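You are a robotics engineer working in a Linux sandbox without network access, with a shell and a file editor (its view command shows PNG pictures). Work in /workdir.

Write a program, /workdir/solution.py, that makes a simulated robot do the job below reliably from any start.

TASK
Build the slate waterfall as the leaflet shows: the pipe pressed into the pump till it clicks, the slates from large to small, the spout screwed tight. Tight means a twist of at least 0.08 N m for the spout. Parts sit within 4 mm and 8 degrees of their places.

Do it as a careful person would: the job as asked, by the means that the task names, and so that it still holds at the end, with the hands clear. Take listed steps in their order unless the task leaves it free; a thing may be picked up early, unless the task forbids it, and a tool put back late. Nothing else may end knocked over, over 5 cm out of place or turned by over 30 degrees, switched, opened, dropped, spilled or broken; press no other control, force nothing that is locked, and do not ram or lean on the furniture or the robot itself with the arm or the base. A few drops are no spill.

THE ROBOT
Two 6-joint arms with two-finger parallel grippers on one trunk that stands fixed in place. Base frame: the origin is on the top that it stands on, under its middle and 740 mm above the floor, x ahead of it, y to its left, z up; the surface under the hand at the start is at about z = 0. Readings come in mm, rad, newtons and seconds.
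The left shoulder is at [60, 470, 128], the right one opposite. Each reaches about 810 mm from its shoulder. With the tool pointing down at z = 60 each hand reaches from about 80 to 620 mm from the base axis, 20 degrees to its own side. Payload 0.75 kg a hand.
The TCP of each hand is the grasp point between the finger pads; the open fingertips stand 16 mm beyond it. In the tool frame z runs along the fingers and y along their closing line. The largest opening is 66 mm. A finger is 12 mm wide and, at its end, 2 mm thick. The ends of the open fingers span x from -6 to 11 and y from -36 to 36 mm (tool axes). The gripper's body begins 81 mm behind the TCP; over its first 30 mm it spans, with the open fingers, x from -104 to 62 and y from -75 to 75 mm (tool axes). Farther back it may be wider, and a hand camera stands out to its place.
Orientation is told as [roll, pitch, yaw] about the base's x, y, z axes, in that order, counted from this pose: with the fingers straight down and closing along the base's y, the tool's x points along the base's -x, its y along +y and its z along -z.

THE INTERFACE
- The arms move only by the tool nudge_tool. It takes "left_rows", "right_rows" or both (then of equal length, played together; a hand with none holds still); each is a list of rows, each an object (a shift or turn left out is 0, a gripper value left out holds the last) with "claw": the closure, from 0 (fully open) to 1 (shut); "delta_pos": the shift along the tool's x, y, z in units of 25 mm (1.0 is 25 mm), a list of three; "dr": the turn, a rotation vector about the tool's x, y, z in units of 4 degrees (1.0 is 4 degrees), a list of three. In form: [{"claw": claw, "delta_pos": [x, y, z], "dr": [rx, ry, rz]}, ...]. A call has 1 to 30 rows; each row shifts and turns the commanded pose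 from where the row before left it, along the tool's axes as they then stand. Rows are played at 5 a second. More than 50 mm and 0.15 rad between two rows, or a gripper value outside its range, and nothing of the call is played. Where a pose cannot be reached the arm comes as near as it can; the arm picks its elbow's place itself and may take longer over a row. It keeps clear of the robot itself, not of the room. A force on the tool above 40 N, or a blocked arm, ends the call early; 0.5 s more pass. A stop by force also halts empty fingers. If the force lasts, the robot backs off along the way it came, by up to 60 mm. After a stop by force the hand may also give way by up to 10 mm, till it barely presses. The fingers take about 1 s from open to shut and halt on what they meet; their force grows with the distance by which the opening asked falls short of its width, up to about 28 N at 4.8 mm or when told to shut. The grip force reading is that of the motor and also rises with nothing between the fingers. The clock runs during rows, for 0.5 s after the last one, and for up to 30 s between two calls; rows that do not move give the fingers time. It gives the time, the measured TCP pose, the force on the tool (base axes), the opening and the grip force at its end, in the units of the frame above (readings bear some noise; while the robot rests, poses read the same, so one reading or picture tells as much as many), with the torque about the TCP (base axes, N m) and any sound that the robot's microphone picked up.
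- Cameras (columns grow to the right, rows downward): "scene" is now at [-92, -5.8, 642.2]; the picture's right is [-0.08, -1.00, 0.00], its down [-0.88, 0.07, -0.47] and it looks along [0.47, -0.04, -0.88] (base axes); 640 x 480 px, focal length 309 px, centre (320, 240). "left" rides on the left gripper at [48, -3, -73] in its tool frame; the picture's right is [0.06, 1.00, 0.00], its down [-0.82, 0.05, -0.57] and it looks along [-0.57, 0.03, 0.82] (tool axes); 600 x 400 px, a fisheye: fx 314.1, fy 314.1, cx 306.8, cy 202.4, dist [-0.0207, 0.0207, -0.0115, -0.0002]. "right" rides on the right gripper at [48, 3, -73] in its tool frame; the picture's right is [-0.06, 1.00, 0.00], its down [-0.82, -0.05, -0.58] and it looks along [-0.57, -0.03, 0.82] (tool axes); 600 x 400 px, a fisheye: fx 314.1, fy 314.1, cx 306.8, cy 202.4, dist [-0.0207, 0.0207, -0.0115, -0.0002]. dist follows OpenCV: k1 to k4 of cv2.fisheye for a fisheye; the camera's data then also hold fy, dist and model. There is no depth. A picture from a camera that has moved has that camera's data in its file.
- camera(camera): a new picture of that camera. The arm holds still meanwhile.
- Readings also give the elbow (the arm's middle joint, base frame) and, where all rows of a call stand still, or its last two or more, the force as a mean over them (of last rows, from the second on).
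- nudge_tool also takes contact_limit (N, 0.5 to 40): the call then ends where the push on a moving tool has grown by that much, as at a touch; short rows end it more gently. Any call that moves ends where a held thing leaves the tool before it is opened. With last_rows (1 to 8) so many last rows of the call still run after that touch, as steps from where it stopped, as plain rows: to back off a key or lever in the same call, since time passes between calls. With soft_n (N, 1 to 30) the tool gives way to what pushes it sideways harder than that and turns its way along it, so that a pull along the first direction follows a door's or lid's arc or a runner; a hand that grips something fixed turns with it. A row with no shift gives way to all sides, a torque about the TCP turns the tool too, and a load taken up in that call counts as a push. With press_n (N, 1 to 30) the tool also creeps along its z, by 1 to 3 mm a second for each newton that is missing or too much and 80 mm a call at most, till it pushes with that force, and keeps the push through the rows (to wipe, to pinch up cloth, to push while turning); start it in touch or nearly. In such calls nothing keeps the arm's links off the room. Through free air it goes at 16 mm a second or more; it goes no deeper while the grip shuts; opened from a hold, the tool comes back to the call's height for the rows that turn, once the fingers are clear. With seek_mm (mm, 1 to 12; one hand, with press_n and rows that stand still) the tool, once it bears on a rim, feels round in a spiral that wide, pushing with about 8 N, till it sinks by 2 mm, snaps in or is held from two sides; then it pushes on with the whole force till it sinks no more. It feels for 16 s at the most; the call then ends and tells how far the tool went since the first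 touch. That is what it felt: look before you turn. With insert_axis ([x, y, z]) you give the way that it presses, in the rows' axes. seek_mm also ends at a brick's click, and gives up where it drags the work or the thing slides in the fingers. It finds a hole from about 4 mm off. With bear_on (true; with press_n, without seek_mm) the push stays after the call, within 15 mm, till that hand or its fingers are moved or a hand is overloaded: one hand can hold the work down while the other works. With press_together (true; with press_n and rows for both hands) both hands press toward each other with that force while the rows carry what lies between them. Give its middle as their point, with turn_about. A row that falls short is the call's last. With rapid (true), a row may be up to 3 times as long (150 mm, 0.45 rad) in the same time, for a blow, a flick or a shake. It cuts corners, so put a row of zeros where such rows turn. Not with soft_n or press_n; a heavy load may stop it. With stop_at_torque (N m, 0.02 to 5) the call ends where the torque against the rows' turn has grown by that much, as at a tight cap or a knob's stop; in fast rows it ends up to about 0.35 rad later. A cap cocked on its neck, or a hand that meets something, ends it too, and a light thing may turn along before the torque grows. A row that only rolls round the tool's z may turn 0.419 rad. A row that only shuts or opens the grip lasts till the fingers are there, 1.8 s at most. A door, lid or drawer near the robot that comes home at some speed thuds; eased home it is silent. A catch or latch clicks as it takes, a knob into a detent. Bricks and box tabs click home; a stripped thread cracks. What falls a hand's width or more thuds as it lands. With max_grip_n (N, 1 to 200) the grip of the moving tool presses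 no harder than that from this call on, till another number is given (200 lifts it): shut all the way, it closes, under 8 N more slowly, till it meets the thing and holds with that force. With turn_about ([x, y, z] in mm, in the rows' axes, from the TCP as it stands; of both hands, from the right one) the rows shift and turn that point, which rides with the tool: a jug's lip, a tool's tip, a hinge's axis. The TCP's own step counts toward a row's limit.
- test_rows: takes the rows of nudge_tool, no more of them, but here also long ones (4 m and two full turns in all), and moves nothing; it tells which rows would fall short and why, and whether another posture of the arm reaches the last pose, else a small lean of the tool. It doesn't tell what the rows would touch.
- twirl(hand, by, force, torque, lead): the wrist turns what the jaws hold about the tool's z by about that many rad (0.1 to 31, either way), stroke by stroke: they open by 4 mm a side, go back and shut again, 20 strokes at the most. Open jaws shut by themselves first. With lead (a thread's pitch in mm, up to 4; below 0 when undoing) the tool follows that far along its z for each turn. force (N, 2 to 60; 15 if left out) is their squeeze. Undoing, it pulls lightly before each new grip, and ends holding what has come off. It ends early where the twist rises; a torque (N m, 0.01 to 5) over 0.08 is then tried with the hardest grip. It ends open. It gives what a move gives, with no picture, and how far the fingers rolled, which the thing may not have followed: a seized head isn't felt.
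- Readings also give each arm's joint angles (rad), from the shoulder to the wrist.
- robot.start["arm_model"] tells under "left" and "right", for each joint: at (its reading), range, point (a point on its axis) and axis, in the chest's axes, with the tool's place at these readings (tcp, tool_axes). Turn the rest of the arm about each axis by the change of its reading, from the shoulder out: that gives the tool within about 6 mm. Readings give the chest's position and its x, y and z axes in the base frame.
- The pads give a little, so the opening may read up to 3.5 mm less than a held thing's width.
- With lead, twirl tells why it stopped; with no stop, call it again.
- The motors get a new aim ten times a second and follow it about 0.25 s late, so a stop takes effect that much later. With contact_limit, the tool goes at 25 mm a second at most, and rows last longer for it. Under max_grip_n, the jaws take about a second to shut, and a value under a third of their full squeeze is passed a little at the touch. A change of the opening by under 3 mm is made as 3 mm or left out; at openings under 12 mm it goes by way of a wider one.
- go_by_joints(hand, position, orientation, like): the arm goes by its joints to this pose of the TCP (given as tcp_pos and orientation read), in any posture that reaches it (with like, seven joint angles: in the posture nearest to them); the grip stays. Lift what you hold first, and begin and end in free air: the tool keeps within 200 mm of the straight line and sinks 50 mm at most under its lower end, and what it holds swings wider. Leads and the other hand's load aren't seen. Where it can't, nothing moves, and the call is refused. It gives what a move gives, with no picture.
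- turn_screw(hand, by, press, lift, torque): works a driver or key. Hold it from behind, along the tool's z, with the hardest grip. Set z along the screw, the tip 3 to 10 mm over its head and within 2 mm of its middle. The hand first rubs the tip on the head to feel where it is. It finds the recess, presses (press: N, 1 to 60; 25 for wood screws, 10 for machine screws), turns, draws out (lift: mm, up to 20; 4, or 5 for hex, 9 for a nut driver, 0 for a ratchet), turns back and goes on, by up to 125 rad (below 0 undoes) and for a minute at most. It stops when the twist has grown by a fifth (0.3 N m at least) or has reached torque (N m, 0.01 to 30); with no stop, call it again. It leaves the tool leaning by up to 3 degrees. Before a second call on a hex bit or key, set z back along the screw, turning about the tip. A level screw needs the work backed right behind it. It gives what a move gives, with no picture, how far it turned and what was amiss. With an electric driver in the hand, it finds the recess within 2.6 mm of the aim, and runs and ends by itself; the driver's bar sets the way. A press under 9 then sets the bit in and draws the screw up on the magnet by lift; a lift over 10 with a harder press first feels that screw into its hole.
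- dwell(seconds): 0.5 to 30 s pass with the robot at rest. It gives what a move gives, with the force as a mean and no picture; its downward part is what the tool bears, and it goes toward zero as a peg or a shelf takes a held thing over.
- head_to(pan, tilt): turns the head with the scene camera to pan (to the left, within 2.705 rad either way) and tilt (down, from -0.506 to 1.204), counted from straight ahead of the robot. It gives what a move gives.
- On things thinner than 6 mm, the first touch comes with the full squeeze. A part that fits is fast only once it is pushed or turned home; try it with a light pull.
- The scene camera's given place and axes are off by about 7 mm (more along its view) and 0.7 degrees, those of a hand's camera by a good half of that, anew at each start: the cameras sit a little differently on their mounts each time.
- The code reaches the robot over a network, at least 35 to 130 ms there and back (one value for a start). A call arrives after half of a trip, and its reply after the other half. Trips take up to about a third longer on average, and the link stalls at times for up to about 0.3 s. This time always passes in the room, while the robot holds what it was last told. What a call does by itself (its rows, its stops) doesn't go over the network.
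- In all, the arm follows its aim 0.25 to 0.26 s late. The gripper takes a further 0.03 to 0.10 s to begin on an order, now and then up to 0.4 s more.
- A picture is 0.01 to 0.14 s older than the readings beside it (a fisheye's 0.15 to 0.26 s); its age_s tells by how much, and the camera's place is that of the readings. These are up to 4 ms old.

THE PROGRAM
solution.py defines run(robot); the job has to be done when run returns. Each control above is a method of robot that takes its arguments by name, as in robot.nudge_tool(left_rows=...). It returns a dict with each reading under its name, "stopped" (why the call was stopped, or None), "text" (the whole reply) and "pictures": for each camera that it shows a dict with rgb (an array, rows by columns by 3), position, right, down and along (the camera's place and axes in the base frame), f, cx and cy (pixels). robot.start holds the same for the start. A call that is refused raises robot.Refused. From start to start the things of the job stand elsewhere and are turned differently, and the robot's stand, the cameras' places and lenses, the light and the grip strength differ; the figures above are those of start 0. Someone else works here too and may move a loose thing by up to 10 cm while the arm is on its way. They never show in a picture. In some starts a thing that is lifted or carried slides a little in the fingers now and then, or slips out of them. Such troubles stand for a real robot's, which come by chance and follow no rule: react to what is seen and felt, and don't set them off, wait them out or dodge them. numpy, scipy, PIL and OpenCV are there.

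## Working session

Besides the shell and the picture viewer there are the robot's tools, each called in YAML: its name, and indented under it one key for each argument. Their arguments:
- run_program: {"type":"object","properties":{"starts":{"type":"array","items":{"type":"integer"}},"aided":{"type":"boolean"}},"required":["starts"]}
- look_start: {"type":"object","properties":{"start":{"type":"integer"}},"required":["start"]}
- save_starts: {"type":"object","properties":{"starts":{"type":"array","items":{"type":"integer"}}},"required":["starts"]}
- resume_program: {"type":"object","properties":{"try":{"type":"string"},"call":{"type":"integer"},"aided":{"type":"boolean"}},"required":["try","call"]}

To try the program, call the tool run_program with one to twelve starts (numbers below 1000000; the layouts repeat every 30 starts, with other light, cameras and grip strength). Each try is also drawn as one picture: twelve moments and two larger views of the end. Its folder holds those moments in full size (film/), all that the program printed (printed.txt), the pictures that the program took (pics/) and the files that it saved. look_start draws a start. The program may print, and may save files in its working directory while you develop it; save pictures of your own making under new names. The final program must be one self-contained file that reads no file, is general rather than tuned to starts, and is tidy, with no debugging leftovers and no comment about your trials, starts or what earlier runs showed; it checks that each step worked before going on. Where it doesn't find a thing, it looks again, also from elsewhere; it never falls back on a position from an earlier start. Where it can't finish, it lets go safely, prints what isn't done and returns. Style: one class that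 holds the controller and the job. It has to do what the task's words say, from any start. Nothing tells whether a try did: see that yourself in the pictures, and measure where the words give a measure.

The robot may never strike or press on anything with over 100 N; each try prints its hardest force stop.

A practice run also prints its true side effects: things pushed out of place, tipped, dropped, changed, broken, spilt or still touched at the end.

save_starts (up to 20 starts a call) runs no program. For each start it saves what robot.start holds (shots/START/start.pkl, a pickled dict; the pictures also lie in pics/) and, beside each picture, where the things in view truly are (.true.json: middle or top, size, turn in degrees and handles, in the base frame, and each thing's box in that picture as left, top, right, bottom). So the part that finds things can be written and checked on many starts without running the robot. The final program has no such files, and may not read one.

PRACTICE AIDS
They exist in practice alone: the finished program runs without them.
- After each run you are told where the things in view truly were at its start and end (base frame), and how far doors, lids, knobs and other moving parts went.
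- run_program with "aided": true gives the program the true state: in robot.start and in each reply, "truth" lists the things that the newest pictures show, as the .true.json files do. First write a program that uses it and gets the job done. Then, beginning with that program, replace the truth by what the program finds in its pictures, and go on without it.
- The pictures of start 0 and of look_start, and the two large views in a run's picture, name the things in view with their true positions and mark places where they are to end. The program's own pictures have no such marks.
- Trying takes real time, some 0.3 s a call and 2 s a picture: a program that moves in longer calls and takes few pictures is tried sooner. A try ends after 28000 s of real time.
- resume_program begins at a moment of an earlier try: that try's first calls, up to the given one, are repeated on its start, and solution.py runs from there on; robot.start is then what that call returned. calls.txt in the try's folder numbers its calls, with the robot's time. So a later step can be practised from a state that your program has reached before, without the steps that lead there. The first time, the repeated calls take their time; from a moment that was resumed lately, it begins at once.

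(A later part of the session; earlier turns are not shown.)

```bash
cd /workdir; cat src/c_parts.py src/d_find.py
```

```text
# ---------------------------------------------------------------- the kit
# A part's frame has its origin under its middle and x along its length.

def level(outline, z):
    return np.c_[outline, np.broadcast_to(z, len(outline))]


def make_shape(size, colour, patch, edges, profile=(), middle=None, tint=None, matt=True, shade=(-2, 2), details=(),
               leafy=False):
    """`colour` is the part's redness and blueness beside the table's, and `shade` the range of its brightness.
    `patch` holds points of that colour; the fringe round the part holds points that lack it.
    `details` are edges that show only from close by."""
    outline = circle(size[0] + 16, count=12) if profile else loop(rectangle(size[0] + 14, size[1] + 14), 0)[::4, :2]
    return Record(size=size, colours=np.float32(colour).reshape(-1, 2), shade=shade, patch=patch, edges=np.vstack(edges),
                  fringe=level(outline, patch[:, 2].mean()), profile=profile, round=bool(profile), matt=matt,
                  middle=size[2] if middle is None else middle, tint=None if tint is None else np.array(tint),
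                  details=details, leafy=leafy)


def frame_points(length, width, z):
    return loop(rectangle(length, width), z)[::3, :3]


def make_slate(length, width, colour):
    patch = level(np.vstack([oval(length * share, width * share)[::6] for share in (0.5, 0.8)]), 10)
    return make_shape((length, width, 10), colour, patch,
                      [loop(oval(length - 1.5, width - 1), 9.5, rough=0.8), hole(circle(13.6), 9.3)], shade=(-1.1, 0.6))


def make_pipe(lowest, middle, foot):
    """The pipe as it shows above the height `lowest`."""
    joints = np.linspace(lowest, 146, 5)
    return make_shape((12, 12, 158), (0.23, -0.53), level(np.zeros((12, 2)), np.linspace(65, 150, 12)),
                      [loop(circle(6.6), 157.8, rough=0.4), *foot], middle=middle, matt=False,
                      profile=[(5.85, low, 5.85, high) for low, high in zip(joints, joints[1:])] + [(3.8, 149, 3.8, 157)])


def make_leaflet():
    """Its origin is the middle of the sheet's foot; the sheet leans back toward x."""
    edges = loop(rectangle(303, 426) + (151.5, 0), 0, rough=2.5)
    edges[:, :12] = (edges[:, :12].reshape(-1, 4, 3) @ LEAFLET_TILT.T * [[1], [1], [1], [0]]).reshape(-1, 12)
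    patch, fringe = ((frame_points(303 + extra, 426 + extra, 0) + (151.5, 0, 0)) @ LEAFLET_TILT.T for extra in (-14, 40))
    shape = make_shape((100, 100, 263), (-0.18, 0.23), patch, [edges], middle=0, shade=(0.25, 2))
    shape.fringe = fringe
    return shape


LEAFLET_TILT = turn(1, math.radians(-60))
LEAFLET_CORNERS = np.array([(x, y, z) for x, z in ((8, 15), (152, 263), (152, 0)) for y in (-215, 215)])
SLATES = ("largest slate", "large slate", "middle slate", "small slate", "smallest slate")
SLATE_COLOURS = ((-0.26, 0.32), (-0.14, 0.34), (-0.28, 0.22), (-0.2, 0.26), (-0.24, 0.32))
CUP_HOLES = ((78, 46), (-78, -46))
DECK_DOTS = [(x, y) for x in range(-90, 91, 20) for y in range(-60, 61, 20)
             if norm(np.array([(0, 0), *CUP_HOLES]) - (x, y)).min() > 25]
SHAPES = {
    "leaflet": make_leaflet(),
    "basin": make_shape((220, 160, 56), (-0.7, 0.28), frame_points(205, 145, 50),
                        [box_edges(220, 160, 56), hole(rectangle(210, 150), 56)], tint=(-1, 0.6, 0.4)),
    "pump": make_shape((40, 32, 34), (-0.18, 0.23), frame_points(30, 22, 34),
                       [box_edges(40, 32, 34), hole(circle(13), 34)], shade=(-1.6, 0.3)),
    "jacket": make_shape((58, 50, 26), (-0.76, 0.6), frame_points(50, 42, 26),
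                         [box_edges(58, 50, 26), hole(rectangle(42, 34), 26)]),
    "pipe": make_pipe(30, 150, []),
    "held pipe": make_pipe(3, 43, [loop(circle(11.7), 2, -1)]),
    "stand": make_shape((44, 44, 30), (-0.16, 0.14), frame_points(32, 32, 30), [box_edges(44, 44, 30)], matt=False),
    "deck": make_shape((208, 148, 21), (-0.16, 0.14), np.vstack([frame_points(90, 70, 6), frame_points(192, 132, 6)]),
                       [loop(rectangle(208, 148), 6), loop(circle(27.2), 21.2), hole(circle(13.3), 21.4),
                        *(hole(circle(35, centre), 6) for centre in CUP_HOLES)], middle=6, shade=(-0.4, 0.9),
                       details=[hole(circle(4, dot), 6)[::3] for dot in DECK_DOTS]),
    "cup": make_shape((38, 38, 66), (-0.58, -0.8), level(circle(14, count=12), 52),
                      [loop(circle(38), 38), hole(circle(34.5), 38), loop(circle(28), 0, -1, rough=0.5)],
                      [(14, 0, 17, 25), (19, 29, 19, 37)], middle=37, matt=False, leafy=True),
    "spacer": make_shape((24, 24, 14), [(0.36, -0.22), (0.24, -0.45)], np.vstack([level(circle(19, count=8), z) for z in (8, 14)]),
                         [loop(circle(23.8), 14), hole(circle(14.4), 14), loop(circle(24), 0, -1, rough=0.7)],
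                         [(12, 0, 12, 14)]),
    "spout": make_shape((25, 25, 29), (0.14, -0.55), level(circle(16, count=12), 13),
                        [loop(circle(14), 29), hole(circle(7.5), 29), loop(circle(25), 11.5, rough=0.4),
                         loop(circle(25), 0, -1, rough=0.7)], [(12.5, 0, 12.5, 11.5)], middle=20, matt=False),
    **{name: make_slate(124 - 18 * rank, 56 - 4 * rank, SLATE_COLOURS[rank]) for rank, name in enumerate(SLATES)},
}


KIT = {"basin": 1, "pump": 1, "jacket": 1, "pipe": 1, "deck": 1, "cup": 2, "spacer": 4, "spout": 1,
       **{name: 1 for name in SLATES}}


def make_step(kind, z, entry, guide, xy=(0, 0), yaw=0):
    """A part's place in the basin's frame, the height at which it meets its guide, and that guide."""
    return Record(kind=kind, place=upright(*xy, z, math.radians(yaw)), entry=entry, guide=guide)


PIPE_FOOT = 26
PIPE_SHOULDER = PIPE_FOOT + 148
PIPE_TOP = PIPE_FOOT + 158
STEPS = [make_step("pump", 6, 12, "basin"), make_step("jacket", 12, 40, "pump"), make_step("pipe", PIPE_FOOT, 40, "pump"),
         make_step("deck", 46, PIPE_SHOULDER, "pipe"), *(make_step("cup", 23, 52, "deck", xy) for xy in CUP_HOLES),
         *(step for rank, yaw in enumerate((0, 60, 120, 20)) for step in (
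             make_step(SLATES[rank], 67 + 24 * rank, PIPE_SHOULDER, "pipe", yaw=yaw),
             make_step("spacer", 77 + 24 * rank, PIPE_SHOULDER, "pipe"))),
         make_step(SLATES[4], 163, PIPE_SHOULDER, "pipe", yaw=90), make_step("spout", 173, PIPE_TOP, "pipe")]


def make_hold(tip, depth, widths, squeeze=200, leans=(24, 30, 38, 18, 10, 0, -12, -24)):
    """How a part is gripped: the fingertips' height above its foot, how far up the pads its axis crosses
    them, its width for each heading of the hand (degrees from its length), the force, and the hand's leans."""
    return Record(tip=tip, depth=depth, widths=widths, squeeze=squeeze, leans=leans)


HOLDS = {"pump": make_hold(14, 9, {0: 32, 90: 40}), "jacket": make_hold(7, 9, {0: 50}, squeeze=9),
         "pipe": make_hold(31, 12, {0: 12}, leans=(41,)),
         "stud": make_hold(148.5, 4, {0: 8}, leans=(0, 10, 18, 26, 34, -12)),
         "deck": make_hold(9, 6, {heading: 28 for heading in range(0, 180, 15)}, leans=(41,)),
         "cup": make_hold(31, 3.5, {0: 38}, squeeze=12), "spacer": make_hold(2.5, 6, {0: 24}),
         "spout": make_hold(3, 4.5, {0: 25}),
         **{name: make_hold(1.5, 4.5, {0: SHAPES[name].size[1]}) for name in SLATES}}


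def make_grip(kind, heading, lean):
    """One way to hold a part; its pose is the tool's in the part's frame."""
    hold, slant = HOLDS[kind], math.radians(lean)
    axes = tool_axes(math.radians(heading), slant)
    height = hold.tip + hold.depth * math.cos(slant) + max(5.5 * math.sin(slant), -3.5 * math.sin(slant))
    return Record(pose=make_pose(height * UP - axes @ (2.5, 0, 16 - hold.depth), axes), lean=lean, squeeze=hold.squeeze,
                  width=hold.widths[heading], opening=min(hold.widths[heading] + 16, FULL_OPENING))


def stances(kind, pose):
    """The poses in which a part looks the same."""
    count = 24 if SHAPES[kind].round else 2
    return [pose @ upright(0, 0, 0, 2 * math.pi * k / count) for k in range(count)]
# ---------------------------------------------------------------- finding parts on the table

TABLE = np.array([(-20.0, -660.0), (700.0, 780.0)])


def table_grid(spacing, corners=TABLE):
    steps = [np.arange(low, high, spacing) for low, high in np.transpose(corners)]
    return level(np.stack(np.meshgrid(*steps), -1).reshape(-1, 2), 0)


def beside_table(view):
    """The picture's tones less those of the bare table."""
    uv = pixels(view, table_grid(8, [(-40, -600), (650, 650)]))
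    seen = sample(view.tones, uv)[sample(view.free, uv) > 0.99]
    tan = seen[(seen[:, 1] > 0.05) & (seen[:, 2] < -0.03)]
    return view.tones - (np.median(tan, 0) if len(tan) > 20 else (4.8, 0.2, -0.3)).astype(np.float32)


def likeness(contrast, shape):
    """For each pixel, how well (0 to 1) it has the shape's colour."""
    best = np.zeros(contrast.shape[:2], np.float32)
    for colour in shape.colours:
        strength = float(norm(colour))
        along = contrast[..., 1:] @ colour / strength ** 2
        across = contrast[..., 1:] @ (colour[::-1] * np.float32([1, -1])) / strength
        hue = np.exp(-(across / (0.04 + 0.22 * strength * np.clip(along, 0.5, 1.5))) ** 2)
        best = np.maximum(best, np.clip(np.minimum(2 * along - 0.4, 5 - 2 * along), 0, 1) * hue)
    return best * ((contrast[..., 0] > shape.shade[0]) & (contrast[..., 0] < shape.shade[1]))


def colour_share(view, alike, points):
    """The mean likeness over the unhidden points (the last axis but one); little in view counts against it."""
    uv = pixels(view, points)
    shown = sample(view.free, uv)
    return (sample(alike, uv) * shown).sum(-1) / np.maximum(shown.sum(-1), 0.5 * shown.shape[-1])


def slide_spread(shape, shift=4.0, swivel=0.08):
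    return [shift, shift, 0, 0, 0, 0 if shape.round else swivel]


def detect(view, kind, corners=TABLE, most=8):
    """Places where a part of this kind may stand, each with a score of its colour and its edges."""
    shape, base = SHAPES[kind], upright(0, 0, 5 if kind == "pipe" else 0)
    alike = likeness(beside_table(view), shape)
    spacing = np.clip(shape.size[1] / 5, 4, 16)
    grid = table_grid(spacing, corners)
    grid = grid[sample(cv2.dilate(blur(alike * view.free, 1), np.ones((9, 9))),
                       pixels(view, grid + shape.patch[0] * (1 if kind == "leaflet" else UP))) > 0.15]
    yaws = [0] if shape.round else np.radians([-8, 0, 8] if kind == "leaflet" else np.arange(0, 180, 15))
    response = np.array([colour_share(view, alike, grid[:, None] + apply(upright(0, 0, 0, yaw), shape.patch)) -
                         colour_share(view, alike, grid[:, None] + apply(upright(0, 0, 0, yaw), shape.fringe)) * 0.6
                         for yaw in yaws])
    best, found = response.max(0, initial=0), []
    while len(found) < most and best.max(initial=0) > 0.2:
        at = best.argmax()
        best[norm(grid - grid[at]) < max(0.6 * shape.size[1], 20)] = 0
        pose = upright(*grid[at], yaws[response[:, at].argmax()]) @ base
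        pose = search(view, shape, pose, 6 + 1.5 * spacing, (0,) if shape.round else np.radians(np.arange(-12, 13, 4)))
        result = fit([view], shape, pose, slide_spread(shape))
        found.append(Record(kind=kind, pose=result.pose, score=rate(view, kind, result, alike)))
    return sorted(found, key=lambda thing: -thing.score)


def rate(view, kind, result, alike):
    """How well (0 to 1) a fitted part agrees with the picture in edges and colour."""
    shape = SHAPES[kind]
    colour = colour_share(view, alike, apply(result.pose, shape.patch))
    colour -= 0.5 * colour_share(view, alike, apply(result.pose, shape.fringe))
    return result.support * min(1, 0.5 + result.seen * 0.7) * np.clip((0.6 if view.hand else 0.35) + colour, 0, 1)


def stand_support(view, pipe_pose):
    """How well the pipe's stand shows under a pipe."""
    shape = SHAPES["stand"]
    pose = search(view, shape, upright(*pipe_pose[:2, 3]), 8, np.radians(np.arange(0, 90, 10)))
    return fit([view], shape, pose, slide_spread(shape)).support


def gather(views, kind, corners=TABLE):
    """Candidates from several views, each scored by all of the views that show its place."""
    found = [(view, hint) for view in views for hint in detect(view, kind, corners)]
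    for view, hint in found if kind == "pipe" else ():
        hint.score *= 0.4 + 0.6 * stand_support(view, hint.pose)
    hints = []
    for _, hint in sorted(found, key=lambda pair: -pair[1].score):
        if all(apart(hint, other) > 20 for other in hints):
            scores = [max([other.score for source, other in found if source is view and apart(hint, other) <= 20],
                          default=0.2) for view in views if sample(view.free, pixels(view, hint.pose[:3, 3])) > 0.99]
            hints.append(Record(kind=kind, pose=hint.pose, score=(hint.score + np.mean(scores or [0.2])) / 2))
    return hints


def apart(thing, other):
    return norm(thing.pose[:2, 3] - other.pose[:2, 3])


def overlap(thing, other):
    """Whether the middle of one thing lies within, or right at, the other."""
    return any((np.abs(apply(inverse(a.pose), b.pose[:3, 3])[:2]) < np.array(SHAPES[a.kind].size[:2]) / 2 + 5).all()
               for a, b in ((thing, other), (other, thing)))


def clutter(view):
    """For each pixel, how unlike (0 to 1) the bare table it is, in the light or in a shadow."""
    contrast = beside_table(view)
    tinted = np.hypot(contrast[..., 1], contrast[..., 2]) / 0.1 - 1
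    return np.clip(np.maximum(tinted, np.abs(contrast[..., 0] + 0.2) / 0.2 - 2.5), 0, 1) * view.free
```

```bash
cd /workdir; cat src/e_adjust.py src/f_space.py; sed -n 1,215p src/g_job.py
```

```text
# ---------------------------------------------------------------- calibration from the hands' pictures
# A site is a place where a thing has stood still (x, y, z, yaw). A sighting holds the edges of the
# thing as one hand saw them there. Sites and both arms' calibrations are solved for together.

def make_site(pose, doubt=15.0):
    place = np.r_[pose[:2, 3], 0, yaw_of(pose)]
    return Record(place=place, prior=place.copy(), spread=np.array([doubt, doubt, 0.2, doubt / 100]))


def make_sighting(match, site, worth=12):
    """`worth` is the number of independent half-pixel measurements that all of its edges count for."""
    good = np.flatnonzero(match.agree > 0)
    good = good[::len(good) // 60 + 1]
    view = match.view
    return Record(hand=view.hand, q=view.q, mount=view.mount, lens=view.lens, site=site, points=match.points[good],
                  uv=match.uv[good], normals=match.normals[good],
                  weight=match.agree[good] * worth / max(match.agree[good].sum(), worth) / 0.5 ** 2)


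def adjust(sightings, calibration):
    """Updates the calibration of one hand, and the sites that it saw, in place."""
    hand, lens, mount = sightings[0].hand, sightings[0].lens, sightings[0].mount
    sites = list({id(s.site): s.site for s in sightings}.values())
    counts = [len(s.uv) for s in sightings]
    row_view = np.repeat(np.arange(len(sightings)), counts)
    row_site = np.repeat([[id(site) for site in sites].index(id(s.site)) for s in sightings], counts)
    q = np.array([s.q for s in sightings])
    points, uv, normals, weight = (np.concatenate([getattr(s, key) for s in sightings])
                                   for key in ("points", "uv", "normals", "weight"))
    prior, spread = (np.array([getattr(site, key) for site in sites]) for key in ("prior", "spread"))
    size = len(CALIBRATION_SPREAD)

    def misfit(arm, places):
        tcp, axes = true_tool(hand, q, arm * CALIBRATION_SPREAD)
        place = prior + places * spread
        world = np.einsum("nij,nj->ni", turn(2, place[:, 3])[row_site], points) + place[row_site, :3]
        local = np.einsum("nji,nj->ni", axes[row_view], world - tcp[row_view])
        seen = project(lens, apply(inverse(true_mount(mount, arm * CALIBRATION_SPREAD)), local))
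        return ((seen - uv) * normals).sum(1)

    arm, places = calibration / CALIBRATION_SPREAD, (np.array([site.place for site in sites]) - prior) / spread
    for width in (20, 4, 1.5, 1.0):
        errors = misfit(arm, places)
        slopes = np.zeros((len(errors), size + places.size))
        for k, axis in enumerate(np.eye(size)):
            slopes[:, k] = (misfit(arm + 1e-3 * axis, places) - errors) * 1e3
        for k, axis in enumerate(np.eye(4)):
            slopes[np.arange(len(errors)), size + 4 * row_site + k] = (misfit(arm, places + 1e-3 * axis) - errors) * 1e3
        weights = weight / (1 + (errors / width) ** 2)
        normal = slopes.T @ (slopes * weights[:, None]) + np.eye(slopes.shape[1])
        step = -np.linalg.solve(normal, slopes.T @ (weights * errors) + np.r_[arm, places.ravel()])
        arm, places = arm + step[:size], places + step[size:].reshape(-1, 4)
    calibration[:] = arm * CALIBRATION_SPREAD
    for site, place in zip(sites, prior + places * spread):
        site.place = place
    errors = np.split(misfit(arm, places), np.cumsum(counts)[:-1])
    return [math.sqrt(np.mean(part ** 2)) for part in errors]


# ---------------------------------------------------------------- free space
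# The arms are rows of balls (x, y, z, radius); everything else is a box, rounded by some radius.

FINGER_BALLS = np.array([(-3.5, 1, 14, 2), (3.5, 1, 14, 2), (0, 2, 6, 6), (0, 4, -6, 8), (0, 7, -22, 12),
                         (0, 10, -42, 17), (0, 12, -62, 22)], float)
HAND_BALLS = np.array([(1, y, -102, 25) for y in (-54, -27, 0, 27, 54)] +
                      [(51, 0, -78, 16), (38, 0, -100, 14), (-30, 0, -107, 25), (-56, 0, -116, 26), (-80, 0, -125, 28), (-48, 0, -145, 22),
                       (0, 0, -145, 34), (0, 0, -195, 38)], float)


def make_box(pose, size, rounding=0.0):
    """A box that stands on the origin of `pose`."""
    return np.r_[inverse(pose @ upright(0, 0, size[2] / 2))[:3].ravel(), np.array(size) / 2 - rounding, rounding]


def make_post(x, y, diameter, top, bottom=0.0):
    rounding = 0.3 * min(diameter, top - bottom)
    return make_box(upright(x, y, bottom), (diameter, diameter, top - bottom), rounding)


def hand_balls(opening):
    finger = FINGER_BALLS + (0, opening / 2, 0, 0)
    return np.vstack([finger, finger * (1, -1, 1, 1), HAND_BALLS])


def arm_balls(hand, q, balls):
    """The balls of a whole arm (hand's `balls` first) for a stack of true joint vectors."""
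    elbow, wrist, tcp, axes = chain(hand, np.atleast_2d(q))
    forearm = wrist[:, None] + (elbow - wrist)[:, None] * np.linspace(0.15, 1, 6)[:, None]
    centres = np.concatenate([tcp[:, None] + np.einsum("nij,kj->nki", axes, balls[:, :3]), forearm], 1)
    return centres, np.r_[balls[:, 3], [38] * 6]


def gaps(centres, radii, boxes):
    """For each ball, its distance from the nearest box."""
    least = np.full(centres.shape[:-1], 1e3)
    for box in boxes:
        frame = box[:12].reshape(3, 4)
        beyond = np.abs(centres @ frame[:, :3].T + frame[:, 3]) - box[12:15]
        least = np.minimum(least, norm(np.maximum(beyond, 0)) + np.minimum(beyond.max(-1), 0) - box[15])
    return least - radii




def screened(eye, points, boxes):
    """For each point, whether a box stands between it and the eye."""
    hidden = np.zeros(len(points), bool)
    for box in boxes:
        frame, half = box[:12].reshape(3, 4), box[12:15] + 0.8 * box[15] - 0.5
        start = frame[:, :3] @ eye + frame[:, 3]
        way = (points - eye) @ frame[:, :3].T + 1e-9
        near, far = np.sort([(-half - start) / way, (half - start) / way], axis=0)
        hidden |= np.maximum(near.max(1), 0) < np.minimum(far.min(1), 1)
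    return hidden


def boxes_of(thing, in_stand=False):
    kind, pose, size = thing.kind, thing.pose, SHAPES[thing.kind].size
    if kind == "basin":
        return [make_box(pose @ upright(x, y), (length, width, 56)) for side in (-1, 1)
                for x, y, length, width in ((107.5 * side, 0, 5, 160), (0, 77.5 * side, 220, 5))]
    if kind == "deck":
        return [make_box(pose, (208, 148, 6)), make_box(pose, (28, 28, 21), 7)]
    if kind == "leaflet":
        return [make_box(pose @ make_pose(rotation=turn(1, math.radians(30))) @ upright(75, 0), (150, 440, 310))]
    stand = [make_post(*pose[:2, 3], 60, 30)] if kind == "pipe" and in_stand else []
    return [make_box(pose, size, 0.45 * min(size) if kind == "pipe" else 0.25 * min(size) * SHAPES[kind].round)] + stand


def balls_of(kind, pose):
    """Points all over a part, as balls without a radius."""
    size = np.array(SHAPES[kind].size, float)
    steps = [np.linspace(0, side, int(side // 30) + 2) for side in size]
    points = np.stack(np.meshgrid(*steps), -1).reshape(-1, 3) - size * (0.5, 0.5, 0)
    return np.c_[apply(pose, points), np.zeros(len(points))]


FINGER_CORNERS = np.array([(-1, 0, 16), (8, 0, 16), (8, 2.5, 16), (-17, 3, -35), (29, 1, -52), (31, 28, -55),
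                           (-22, 7, -81), (31, 40, -75)], float)
FIXTURES = [make_box(upright(0, 0), (96, 96, 50), 20), make_post(0, 0, 66, 90), make_post(-110, 0, 130, 720, 540),
            make_box(make_pose((0, 0, 65), turn(1, -0.23)), (46, 46, 560), 18), make_box(upright(820, 0), (200, 3000, 1500)),
            *(make_post(*SHOULDER[hand][:2], *size) for hand in HANDS for size in ((205, 20), (130, 150)))]


def hide_robot(view, arms):
    """Marks what the robot itself hides in a view."""
    hide(view, prism(circle(98, count=12), 0, 45), 1)
    cube = prism(rectangle(1.6, 1.6), -0.8, 0.8)
    for hand, arm in arms.items():
        hide(view, prism(circle(190, SHOULDER[hand][:2] - (12, 0), 8), 0, 15), 1)
        hide(view, prism(circle(120, SHOULDER[hand][:2], 8), 0, 100), 1)
        if hand != view.hand:
            q = arm.q + joint_errors(arm.q, arm.calibration)
            (centres,), radii = arm_balls(hand, q, hand_balls(arm.opening))
            hide(view, np.vstack([end + 30 * cube for end in (SHOULDER[hand], chain(hand, q)[0])]))
            for centre, radius in zip(centres, radii):
                hide(view, centre + (radius + 5) * cube)


# ---------------------------------------------------------------- the job
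# Trouble that a step can recover from is raised as a RuntimeError.

PARKED = {hand: backward(hand, make_pose((115, side * 665, 300), tool_axes(side * 1.3)))
          for hand, side in zip(HANDS, (1, -1))}
SCENE_PANS = (-0.4, 0.05, 0.5)
CLUTTER_HEIGHT = 70
TRAVEL_HEIGHT = 100
CALIBRATION_VIEWS = ((0, 60, 330), (0, 85, 300), (-60, 65, 300), (60, 65, 300), (0, 42, 280), (-115, 70, 280),
                     (115, 70, 280), (-85, 45, 260), (85, 45, 260), (30, 40, 380), (-30, 40, 380), (0, 70, 400),
                     (0, 35, 450), (-40, 50, 330), (40, 50, 330), (160, 65, 280))
TAP_OFFSETS = np.array([(0.5 * math.cos(2.4 * k), 0.35 * math.sin(2.4 * k), 0) for k in range(30)]) * np.sqrt(np.arange(30))[:, None]
SLIPS = [upright(x, 0, 8 + z) @ make_pose(rotation=turn(1, swing)) @ upright(0, 0, -8) for x, z, swing in (
    (0, 0, 0), (0, 0, 0.12), (0, 0, -0.12), (0, 0, 0.26), (0, 0, -0.26), (5, 0, 0), (-5, 0, 0),
    (0, 5, 0), (0, -4, 0))]


class Builder:
    """Drives the two arms and builds the waterfall."""

    def __init__(self, robot):
        self.robot = robot
        self.random = np.random.default_rng(0)
        self.arms = {hand: Record(calibration=np.zeros(len(CALIBRATION_SPREAD)), sightings=[], held=None, parked=False)
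                     for hand in HANDS}
        self.clicked = False
        self.note(robot.start)
        for hand, arm in self.arms.items():
            arm.aim = arm.q
            arm.mount = inverse(forward(hand, arm.q)) @ make_view(robot.start["pictures"][hand]).pose
        self.leaflets, self.hints, self.refuted, self.loose, self.built = [], [], [], [], []
        self.basin = self.sighted_by = self.overview = None

    # ------------------------------------------------------------ readings and moves

    def note(self, reply):
        self.clicked |= any(sound in str(reply.get("heard")) for sound in ("snap", "click"))
        for hand, arm in self.arms.items():
            axes = Rotation.from_euler("xyz", reply[f"{hand}_orientation"]).as_matrix() @ TOOL_DOWN
            coarse = np.delete(reply[f"{hand}_joint angles"], 2) * JOINT_SIGN[hand]
            fine = backward(hand, make_pose(reply[f"{hand}_tcp_pos"], axes))
            arm.q = fine if fine is not None and np.abs(fine - coarse).max() < 0.01 else coarse
            arm.opening, arm.force = reply[f"{hand}_grip_width"], np.array(reply[f"{hand}_contact_force"])
        return reply

    def tool(self, hand):
        return make_pose(*true_tool(hand, self.arms[hand].q, self.arms[hand].calibration))

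    def joints_for(self, hand, pose):
        """The motor readings that truly put the tool at this pose, or None if the arm can't take it."""
        calibration = self.arms[hand].calibration
        q = backward(hand, inverse(base_error(hand, calibration)) @ pose)
        if q is None:
            return None
        q = q - joint_errors(q - calibration[:6], calibration)
        return q if self.allowed(q) else None

    @staticmethod
    def allowed(q):
        return bool(((q > JOINT_LOW + 0.05) & (q < JOINT_HIGH - 0.05)).all() and (q[..., 4] > 0.22).all())

    def play(self, hand, path, **options):
        """Sends the arm through a list of joint vectors, one for each row."""
        arm = self.arms[hand]
        poses = [forward(hand, q) for q in [arm.aim, *path]]
        rows = [{"delta_pos": (step[:3, 3] / 25).tolist(), "dr": (to_rotvec(step[:3, :3]) / math.radians(4)).tolist()}
                for step in (inverse(before) @ after for before, after in zip(poses, poses[1:]))]
        arm.parked = False
        for first in range(0, len(rows), 30):
            reply = self.note(self.robot.nudge_tool(**{f"{hand}_rows": rows[first:first + 30]}, **options))
            if reply["stopped"]:
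                arm.aim = arm.q
                raise RuntimeError(f"the {hand} arm was stopped: {reply['stopped']}")
        arm.aim = path[-1]
        return reply

    def sweep(self, hand, corners, pace=1.0):
        """Moves smoothly through joint vectors, straight from one to the next, and comes to rest."""
        corners = np.array([self.arms[hand].q, *corners])
        fine = np.vstack([corners[:1], *(np.linspace(a, b, 12)[1:] for a, b in zip(corners, corners[1:]))])
        tcp, axes = chain(hand, fine)[2:]
        effort = np.maximum(norm(np.diff(tcp, axis=0)) / 33, norm(to_rotvec(axes[1:] @ axes[:-1].transpose(0, 2, 1))) / 0.1)
        along = np.r_[0, np.cumsum(effort + 1e-6)] / pace
        speeds = np.minimum(1, 0.35 * np.arange(1, math.ceil(along[-1]) + 4))
        speeds = np.minimum(speeds, speeds[::-1])
        marks = np.r_[0, np.cumsum(speeds) / speeds.sum()] * along[-1]
        path = np.stack([np.interp(marks, along, joint) for joint in fine.T], 1)
        aims = path[1:] + lead(hand, path[1:], way_of(np.diff(path, axis=0)))
        self.play(hand, [*aims, aims[-1]])

    def rezero(self, hand):
        """Sets the commanded pose anew, since rows only tell steps from it."""
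        aim = self.arms[hand].aim
        pose = forward(hand, aim)
        orientation = Rotation.from_matrix(pose[:3, :3] @ TOOL_DOWN).as_euler("xyz")
        try:
            self.note(self.robot.go_by_joints(hand=hand, position=pose[:3, 3].tolist(), orientation=orientation.tolist(),
                                              like=np.insert(aim * JOINT_SIGN[hand], 2, 0).tolist()))
        except self.robot.Refused as refusal:
            raise RuntimeError(f"the {hand} arm can't stay there: {refusal}") from None

    def set_opening(self, hand, opening, **options):
        row = {"claw": float(np.clip(1 - opening / FULL_OPENING, 0, 1))}
        self.note(self.robot.nudge_tool(**{f"{hand}_rows": [row, row]}, **options))

    def slide(self, hand, pose, pace=0.7):
        """Moves the tool along a straight line."""
        start = self.tool(hand)
        swivel = to_rotvec(pose[:3, :3] @ start[:3, :3].T)
        count = int(norm(pose[:3, 3] - start[:3, 3]) // 15) + 1
        path = [self.joints_for(hand, make_pose(start[:3, 3] + share * (pose - start)[:3, 3],
                                                from_rotvec(share * swivel) @ start[:3, :3]))
                for share in np.arange(1, count + 1) / count]
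        if any(q is None for q in path):
            raise RuntimeError(f"the {hand} arm can't reach along its line")
        self.sweep(hand, path, pace)

    def steer(self, hand, pose, point=(0, 0, 0), free=True):
        """One small, exact step toward a pose; tells by how much `point` of the tool has missed its place.
        Unless it was held up, what each joint lacks trims its lead for further steps the same way."""
        arm, goal = self.arms[hand], self.joints_for(hand, pose)
        if goal is None:
            raise RuntimeError(f"the {hand} arm can't reach its goal")
        way = way_of(goal - arm.q)
        shares = np.array([1 + way, 1 - way]) / 2
        self.play(hand, [goal + lead(hand, goal, way) + (shares * arm.trim).sum(0)])
        miss = apply(self.tool(hand), point) - apply(pose, point)
        if free or miss[2] < 1.2:
            arm.trim += 0.35 * shares * np.clip(goal - arm.q, -0.008, 0.008)
        return miss

    def begin_steering(self, hand):
        self.rezero(hand)
        self.arms[hand].trim = np.zeros((2, 6))

    # ------------------------------------------------------------ free space

    def obstacles(self, without=()):
        things = [thing for thing in [*self.leaflets, *self.loose, *self.built] if not any(thing is x for x in without)]
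        return FIXTURES + [box for thing in things for box in boxes_of(thing, any(thing is x for x in self.loose))]

    def clearance(self, hand, path, boxes, balls, floor=-100.0):
        """For each joint vector, how far the arm keeps from the boxes and above the floor."""
        path = np.atleast_2d(path)
        centres, radii = arm_balls(hand, path + joint_errors(path, self.arms[hand].calibration), balls)
        return np.minimum(gaps(centres, radii, boxes), centres[..., 2] - radii - floor).min(1)

    def balls(self, hand):
        arm = self.arms[hand]
        return np.vstack([hand_balls(arm.opening)] + ([balls_of(arm.held.kind, arm.held.pose)] if arm.held else []))

    def route(self, hand, goal):
        """Joint vectors to pass on the way to the goal, well clear of everything; None if there is no such way."""
        start, boxes, balls = self.arms[hand].q, self.obstacles(), self.balls(hand)
        ends = self.clearance(hand, [start, goal], boxes, balls, CLUTTER_HEIGHT)
        if ends[1] < 8:
            return None
        for attempt in range(80):
            middles = [start + (goal - start) * share for share in ([], [0.5], [0.15, 0.85])[min(attempt, 2 - attempt % 2)]]
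            lift = self.random.uniform(0, 0.6) * np.array([0, -1, 0, 0, 0.6, 0])
            corners = np.array([start, *(q + lift + self.random.normal(size=6) * attempt / 250 for q in middles), goal])
            if not self.allowed(corners[1:]):
                continue
            path = np.vstack([np.linspace(a, b, int(np.abs(b - a).max() / 0.05) + 3) for a, b in zip(corners, corners[1:])])
            along = np.r_[0, np.cumsum(norm(np.diff(chain(hand, path)[2], axis=0)))]
            needed = np.minimum(np.minimum(ends[0] - 3 + 0.15 * along, ends[1] - 3 + 0.15 * (along[-1] - along)), 28)
            if (self.clearance(hand, path, boxes, balls, CLUTTER_HEIGHT) >= needed).all():
                return corners[1:]
        return None

    def travel(self, hand, goal):
        """Takes the arm to these joint angles, the other one being parked. Tells whether there was a way."""
        if goal is None:
            return False
        corners = self.route(hand, goal)
        if corners is None:
            return False
        if goal is not PARKED[hand]:
            self.park(OTHER[hand])
        self.sweep(hand, corners, 0.85 if self.arms[hand].held else 1.0)
        if np.abs(self.arms[hand].q - goal).max() > 0.05:
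            self.rezero(hand)
        return True

    def park(self, hand):
        if not self.arms[hand].parked:
            if not self.travel(hand, PARKED[hand]):
                raise RuntimeError(f"the {hand} arm finds no way to its rest")
            self.arms[hand].parked = True

    # ------------------------------------------------------------ pictures

    def picture(self, hand):
        arm = self.arms[hand]
        self.note(self.robot.dwell(seconds=0.5))
        view = make_view(self.robot.camera(camera=hand)["pictures"][hand])
        fine = backward(hand, view.pose @ inverse(arm.mount))
        arm.q = fine if fine is not None and np.abs(fine - arm.q).max() < 0.01 else arm.q
        view.hand, view.q, view.mount = hand, arm.q, arm.mount
        view.pose = true_mount(arm.mount, arm.calibration)
        for side in (1, -1):
            hide(view, (FINGER_CORNERS + (0, arm.opening / 2, 0)) * (1, side, 1), 3 if arm.sightings else 15)
        view.pose = self.tool(hand) @ view.pose
        hide_robot(view, self.arms)
        return view

    def look(self, hand, point, options):
        """A picture of a point from the first of the options (azimuth from the arm's own direction and
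        elevation in degrees, distance) that the arm can take; None if it can take none."""
        arm = self.arms[hand]
        eye = true_mount(arm.mount, arm.calibration)[:3, 3]
        outward = math.atan2(*(point - SHOULDER[hand])[1::-1])
        for azimuth, elevation, distance in options:
```

```bash
cd /workdir; sed -n 215,545p src/g_job.py
```

```text
        for azimuth, elevation, distance in options:
            heading, slope = outward + math.radians(azimuth), math.radians(elevation)
            axes = tool_axes(heading, math.radians(65) - slope)
            sight = turn(2, heading) @ (math.cos(slope), 0, -math.sin(slope))
            q = self.joints_for(hand, make_pose(point - distance * sight - axes @ eye, axes))
            if q is not None and self.clearance(hand, q, self.obstacles(), self.balls(hand), CLUTTER_HEIGHT)[0] > 22 \
                    and self.travel(hand, q):
                if arm.held is None and arm.opening < FULL_OPENING - 4:
                    self.set_opening(hand, FULL_OPENING)
                return self.picture(hand)
        return None

    def look_down(self, hand, point, distance):
        options = [(azimuth, elevation, distance + extra) for elevation in (70, 60, 80, 50, 42) for extra in (0, 50, 110)
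                   for azimuth in (0, 50, -50, 100, -100, 150, -150)]
        return self.look(hand, point, options)

    def look_aslant(self, hand, point, distance, side):
        return self.look(hand, point, [(side * azimuth, elevation, distance + extra) for extra in (0, 40, 90)
                                       for elevation in (50, 42, 60, 35) for azimuth in (45, 65, 30, 90, 15, 120)])

    def screens(self, thing):
        return self.obstacles(without=[thing])[len(FIXTURES):]

    # ------------------------------------------------------------ finding things

    def survey(self):
        """Takes stock of the table with the scene camera."""
        for hand in HANDS:
            self.park(hand)
        views = []
        for pan in SCENE_PANS:
            self.note(self.robot.head_to(pan=pan, tilt=1.0))
            self.note(self.robot.dwell(seconds=0.5))
            views.append(make_view(self.robot.camera(camera="scene")["pictures"]["scene"]))
            hide_robot(views[-1], self.arms)
        self.overview = views[1]
        if not self.leaflets:
            for hint in sorted(gather(views, "leaflet", [(430, -1100), (620, 600)]), key=lambda hint: -hint.score):
                if hint.score > 0.3 and all(apart(hint, other) > 400 for other in self.leaflets):
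                    self.leaflets.append(hint)
        self.add_hints(views, [kind for kind in KIT if self.wanted(kind)])

    def wanted(self, kind):
        return KIT[kind] - sum(thing.kind == kind for thing in self.built)

    def add_hints(self, views, kinds, corners=TABLE):
        for view in views:
            for leaflet in self.leaflets:
                hide(view, apply(leaflet.pose, LEAFLET_CORNERS), 1)
        for kind in kinds:
            for hint in gather(views, kind, corners):
                if all(old.kind != kind or apart(hint, old) > 20 or hint.score > old.score + 0.1 for old in self.refuted):
                    self.hints.append(hint)
        self.sort_hints()

    def sort_hints(self):
        """Takes the best hints that don't contradict each other for the loose things."""
        self.loose = []
        for hint in sorted(self.hints, key=lambda hint: -hint.score):
            if hint.score > 0.45 and sum(thing.kind == hint.kind for thing in self.loose) < self.wanted(hint.kind) \
                    and not any(overlap(hint, thing) for thing in self.loose + self.built):
                self.loose.append(hint)

    def forget(self, thing, kinds=KIT):
        self.hints = [hint for hint in self.hints if hint.kind not in kinds or apart(hint, thing) > 20]
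        self.sort_hints()

    def nearer_hand(self, point):
        return min(HANDS, key=lambda hand: norm(point[:2] - SHOULDER[hand][:2]))

    def find(self, kind):
        """A loose thing of this kind, confirmed from close by. Looks again, and from elsewhere, as needed."""
        searches = self.searches(kind)
        while True:
            things = [thing for thing in self.loose if thing.kind == kind]
            if things:
                thing = max(things, key=lambda thing: thing.score)
                if self.confirm(self.nearer_hand(thing.pose[:3, 3]), thing):
                    return thing
            elif not next(searches, False):
                raise RuntimeError(f"no {kind} was found")

    def searches(self, kind):
        """Each turn of this generator looks for hints in one more way."""
        self.survey()
        yield True
        basin = self.built[0].pose[:3, 3] if self.built else np.array([300, 0, 0])
        beyond = (basin[0] + 130, basin[1] * 1.2)
        for x, y in [beyond, (130, 660), (230, 470), (230, -470), (380, 620), (400, 330), (150, 220), (150, -220),
                     (400, -250), (600, -250), (400, 0), (600, 330), (420, -500), (100, 0), (130, -640)]:
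            point = np.array([min(x, 560), y, 0.0])
            self.calibrate(self.nearer_hand(point))
            view = self.look_down(self.nearer_hand(point), point, 290)
            if view:
                self.add_hints([view], [kind], np.clip([point[:2] - 220, point[:2] + 220], *TABLE))
                yield True

    def confirm(self, hand, thing):
        """Looks at a thing from above and corrects its pose. If it isn't there, what is there is noted instead."""
        self.calibrate(hand)
        shape = SHAPES[thing.kind]
        point, distance = apply(thing.pose, 0.6 * shape.size[2] * UP), 180 + 0.5 * max(shape.size)
        view = self.look_aslant(hand, point, distance, 1) if thing.kind == "pipe" else self.look_down(hand, point, distance)
        if view is None:
            raise RuntimeError(f"the {hand} hand can't get a view of the {thing.kind}")
        if self.recognise(view, thing, 22, 88):
            thing.view = view
            for other in self.loose:
                if other is not thing and apart(other, thing) < 220:
                    self.recognise(view, other, 16, 12)
            return True
        self.refuted.append(thing)
        self.forget(thing, [thing.kind])
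        self.add_hints([view], [kind for kind in KIT if self.wanted(kind)],
                       np.clip([thing.pose[:2, 3] - 140, thing.pose[:2, 3] + 140], *TABLE))
        return False

    def recognise(self, view, thing, reach, turns):
        shape = SHAPES[thing.kind]
        pose = search(view, shape, thing.pose, reach, (0,) if shape.round else np.radians(np.arange(-turns, turns + 1, 4)))
        result = fit([view], shape, pose, slide_spread(shape), screens=self.screens(thing))
        score = rate(view, thing.kind, result, likeness(beside_table(view), shape))
        if score > 0.5:
            thing.pose, thing.score = result.pose, 1 + score
        return score > 0.5

    # ------------------------------------------------------------ calibration and the work in progress

    def sight_basin(self, view, pose, reach):
        """The best fit of the basin near this pose, in a view whose own pose is in doubt."""
        shape, results = SHAPES["basin"], []
        for share in (-0.045, -0.015, 0.015, 0.045):
            start = shifted(pose, share * (pose[:3, 3] - view.pose[:3, 3]))
            start = search(view, shape, start, reach, np.radians(np.arange(-6, 7, 2)), True)
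            results.append(fit([view], shape, start, [30, 30, 15, 0.05, 0.05, 0.1], (6, 4, 3, 2, 2), self.screens(self.basin)))
        return max(results, key=lambda result: result.support)

    def repose(self, view):
        """Gives a hand's view the pose that follows from the calibration as it now stands."""
        arm = self.arms[view.hand]
        view.pose = make_pose(*true_tool(view.hand, view.q, arm.calibration)) @ true_mount(arm.mount, arm.calibration)

    def calibrate(self, hand):
        """Finds the errors of an arm's joints and of its camera's mount from views of the basin, once."""
        arm = self.arms[hand]
        if arm.sightings:
            return
        site, views, sightings = make_site(self.basin.pose, 1.5 if self.sighted_by else 15), [], []
        arm.calibration[:] = 0
        for option in CALIBRATION_VIEWS:
            view = self.look(hand, apply(upright(*site.place), 30 * UP), [option]) if len(views) < 9 else None
            result = view and self.sight_basin(view, upright(*site.place), 30 if len(views) > 1 else 60)
            if result and result.support > 0.62 and result.seen > 0.4:
                views.append(view)
                sightings.append(make_sighting(result.matches[0], site))
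                adjust(sightings, arm.calibration)
        for index, view in enumerate(views):
            self.repose(view)
            result = fit([view], SHAPES["basin"], upright(*site.place), [5, 5, 5, 0.02, 0.02, 0.02], (4, 3, 2, 2), self.screens(self.basin))
            if result.support > 0.62:
                sightings[index] = make_sighting(result.matches[0], site)
        while len(sightings) >= 6:
            errors = adjust(sightings, arm.calibration)
            if max(errors) < 0.7:
                arm.sightings = sightings
                if self.sighted_by is None:
                    self.move_work(upright(*site.place))
                return
            del sightings[np.argmax(errors)]
        arm.calibration[:] = 0
        self.basin.lost = True
        raise RuntimeError(f"the {hand} hand's views of the basin don't agree")

    def move_work(self, pose):
        """Gives the basin a new pose, and all that is built in it."""
        change = pose @ inverse(self.basin.pose)
        for thing in self.built:
            thing.pose = change @ thing.pose

    def part(self, kind):
        return next((thing for thing in self.built if thing.kind == kind), None)

    def inspect(self, hand):
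        """Two views of the work from different sides. They update the basin, the calibration and the pipe."""
        self.calibrate(hand)
        arm, shape, pipe = self.arms[hand], SHAPES["basin"], self.part("pipe")
        point, distance = (apply(self.basin.pose, 130 * UP), 215) if pipe else (apply(self.basin.pose, 35 * UP), 210)
        views = []
        for side in (1, -1):
            view = self.look_aslant(hand, point, distance, side)
            if view is None:
                raise RuntimeError(f"the {hand} hand can't get a view of the basin")
            views.append(view)
        pose = search(views[0], shape, self.basin.pose, 12, np.radians([-2, -1, 0, 1, 2]))
        self.move_work(fit(views, shape, pose, slide_spread(shape), screens=self.screens(self.basin)).pose)
        site = make_site(self.basin.pose)
        results = [fit([view], shape, self.basin.pose, [2, 2, 2, 0.01, 0.01, 0.01], screens=self.screens(self.basin))
                   for view in views]
        if min(result.support for result in results) < 0.55:
            raise RuntimeError("the basin isn't where it was")
        arm.sightings += [make_sighting(result.matches[0], site) for result in results]
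        adjust(arm.sightings, arm.calibration)
        self.move_work(upright(*site.place))
        for view in views:
            self.repose(view)
        self.sighted_by = hand
        for thing in self.built[1:]:
            if thing is self.built[-1] or thing.kind in ("pipe", "deck") or thing.kind == "pump" and not pipe:
                self.measure(views, thing)
        return views

    def measure(self, views, thing):
        """Fits a built part; its support tells whether it was found."""
        shape = SHAPES[thing.kind]
        spread = [3, 3, 3, 0.02, 0.02, 0 if shape.round else 0.08]
        result = fit(views, shape, thing.pose, spread, (6, 4, 3, 2, 2), self.screens(thing))
        thing.support, thing.view = result.support, views[0]
        if result.support > 0.45:
            thing.pose = result.pose

    # ------------------------------------------------------------ choosing a grip

    def access(self, hand, kind, pose, grip, top, boxes, carried=True):
        """The cost of coming straight down from height `top` to a part at `pose`; infinite if that can't be done."""
        tool = pose @ grip.pose
        path = [self.joints_for(hand, shifted(tool, rise * UP)) for rise in np.linspace(-3, top - pose[2, 3], 4)]
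        if any(q is None for q in path):
            return math.inf
        path = np.array(path)
        balls = hand_balls(grip.opening)
        gap = self.clearance(hand, path, boxes, balls).min()
        above = self.clearance(hand, path[-1], boxes, np.vstack([balls, balls_of(kind, inverse(grip.pose))]) if carried else balls)
        if gap < 2 or above[0] < 12:
            return math.inf
        strain = max(0, 0.9 - path[:, 2].min()) * 3 + max(0, 0.55 - path[:, 4].min()) * 4 + abs(path[0, 5]) * 0.15
        return 8 / gap + strain + abs(path[0, 3]) * 0.3

    def best_pick(self, hand, thing, grip):
        """The cheapest (cost, stance) for taking a loose thing with this grip."""
        boxes, options = self.obstacles(without=[thing]), []
        for pose in stances(thing.kind, thing.pose):
            cost = self.access(hand, thing.kind, pose, grip, TRAVEL_HEIGHT, boxes)
            options.append((cost + self.crowding(thing, pose, grip), pose))
        return min(options, key=lambda option: option[0])

    def crowding(self, thing, pose, grip):
        """A cost for things of any kind that show where the fingers would come down."""
        view = getattr(thing, "view", None)
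        if view is None or HOLDS[thing.kind].tip > 60 or thing.kind == "deck":
            return 0.0
        if not hasattr(view, "clutter"):
            view.clutter = clutter(view)
        spots = np.array([(x, side * (grip.opening / 2 + y), 10) for x in (-8, 2, 12) for y in (0, 6, 12) for side in (1, -1)])
        return 10 * sample(view.clutter, pixels(view, apply(pose @ grip.pose, spots) * (1, 1, 0) + 5 * UP)).mean()

    def best_place(self, hand, step, grip):
        """The cheapest (cost, stance) for setting a part in its place with this grip."""
        if step.kind == "spout" and grip.lean != 0:
            return math.inf, None
        below = [thing for thing in self.built if thing.kind not in ("basin", "pipe", "cup")]
        boxes = self.obstacles(without=below + ([self.part("pipe")] if step.kind == "spout" else []))
        return min(((self.access(hand, step.kind, pose, grip, self.hover_height(step), boxes), pose)
                    for pose in stances(step.kind, self.goal(step))), key=lambda option: option[0])

    @staticmethod
    def hover_height(step):
        return PIPE_TOP + 25 if step.guide == "pipe" else TRAVEL_HEIGHT + 20 * (step.kind == "cup")

    def goal(self, step):
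        """Where a part is to end: over the middle of its guide, and turned with the basin."""
        base = self.part("deck").pose if step.guide == "deck" else self.basin.pose
        goal = upright(*base[:2, 3], 0, yaw_of(base)) @ step.place
        if step.guide == "pump":
            pump = self.part("pump").pose
            goal = upright(*apply(pump, 34 * UP)[:2], goal[2, 3], yaw_of(pump))
        return self.on_pipe(goal) if step.guide == "pipe" else goal

    def on_pipe(self, pose):
        """The pose, shifted sideways onto the pipe's axis."""
        pipe = self.part("pipe").pose
        along = np.clip((pose[2, 3] + 5 - pipe[2, 3]) / pipe[2, 2], 0, 158)
        return make_pose(np.r_[apply(pipe, along * UP)[:2], pose[2, 3]], pose[:3, :3])

    @staticmethod
    def grips(kind):
        hold = HOLDS[kind]
        return [make_grip(kind, heading, lean) for heading in hold.widths for lean in hold.leans]

    def cheapest(self, kind, pick, place):
        """The best hand and grip, given what the pick and the placing cost with each; None if none will do."""
        best = None
        for hand in HANDS:
            for grip in self.grips(kind):
                bias = abs(grip.lean - HOLDS[kind].leans[0]) / 40 + 0.3 * (hand != self.sighted_by)
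                pick_cost, start = pick(hand, grip)
                if pick_cost + bias < (best.cost if best else math.inf):
                    place_cost, end = place(hand, grip)
                    if pick_cost + place_cost + bias < (best.cost if best else math.inf):
                        best = Record(cost=pick_cost + place_cost + bias, hand=hand, grip=grip, start=start, end=end)
        return best

    def plan_direct(self, thing, step):
        return self.cheapest(thing.kind, lambda hand, grip: self.best_pick(hand, thing, grip),
                             lambda hand, grip: self.best_place(hand, step, grip))

    def plan_relay(self, thing, step):
        """A move to a free spot on the table from which the thing can be taken to its place."""
        shape, boxes = SHAPES[thing.kind], self.obstacles(without=[thing])
        radius = math.hypot(*shape.size[:2]) / 2
        spots = table_grid(25, [(75, -325), (450, 326)])
        room = gaps(spots + 12 * UP, radius, boxes + [make_box(self.basin.pose, SHAPES["basin"].size)])
        reach = np.max([norm(spots[:, :2] - SHOULDER[hand][:2]) for hand in HANDS], axis=0)
        merit = np.where(room > 20, np.minimum(room, 70) - 0.3 * reach, -math.inf)
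        best = None
        for _ in range(6):
            spot = spots[merit.argmax()]
            if merit.max() == -math.inf:
                break
            merit[norm(spots - spot) < 70] = -math.inf
            for yaw in (0,) if shape.round else np.radians([0, 45, 90, 135]):
                there = Record(kind=thing.kind, pose=upright(*spot, yaw))
                first = self.cheapest(thing.kind, lambda hand, grip: self.best_pick(hand, thing, grip),
                                      lambda hand, grip: self.best_pick(hand, there, grip))
                second = first and self.plan_direct(there, step)
                if second and (best is None or first.cost + second.cost < best.cost):
                    best, best.cost = first, first.cost + second.cost
            if best and best.cost < 6:
                break
        return best
```

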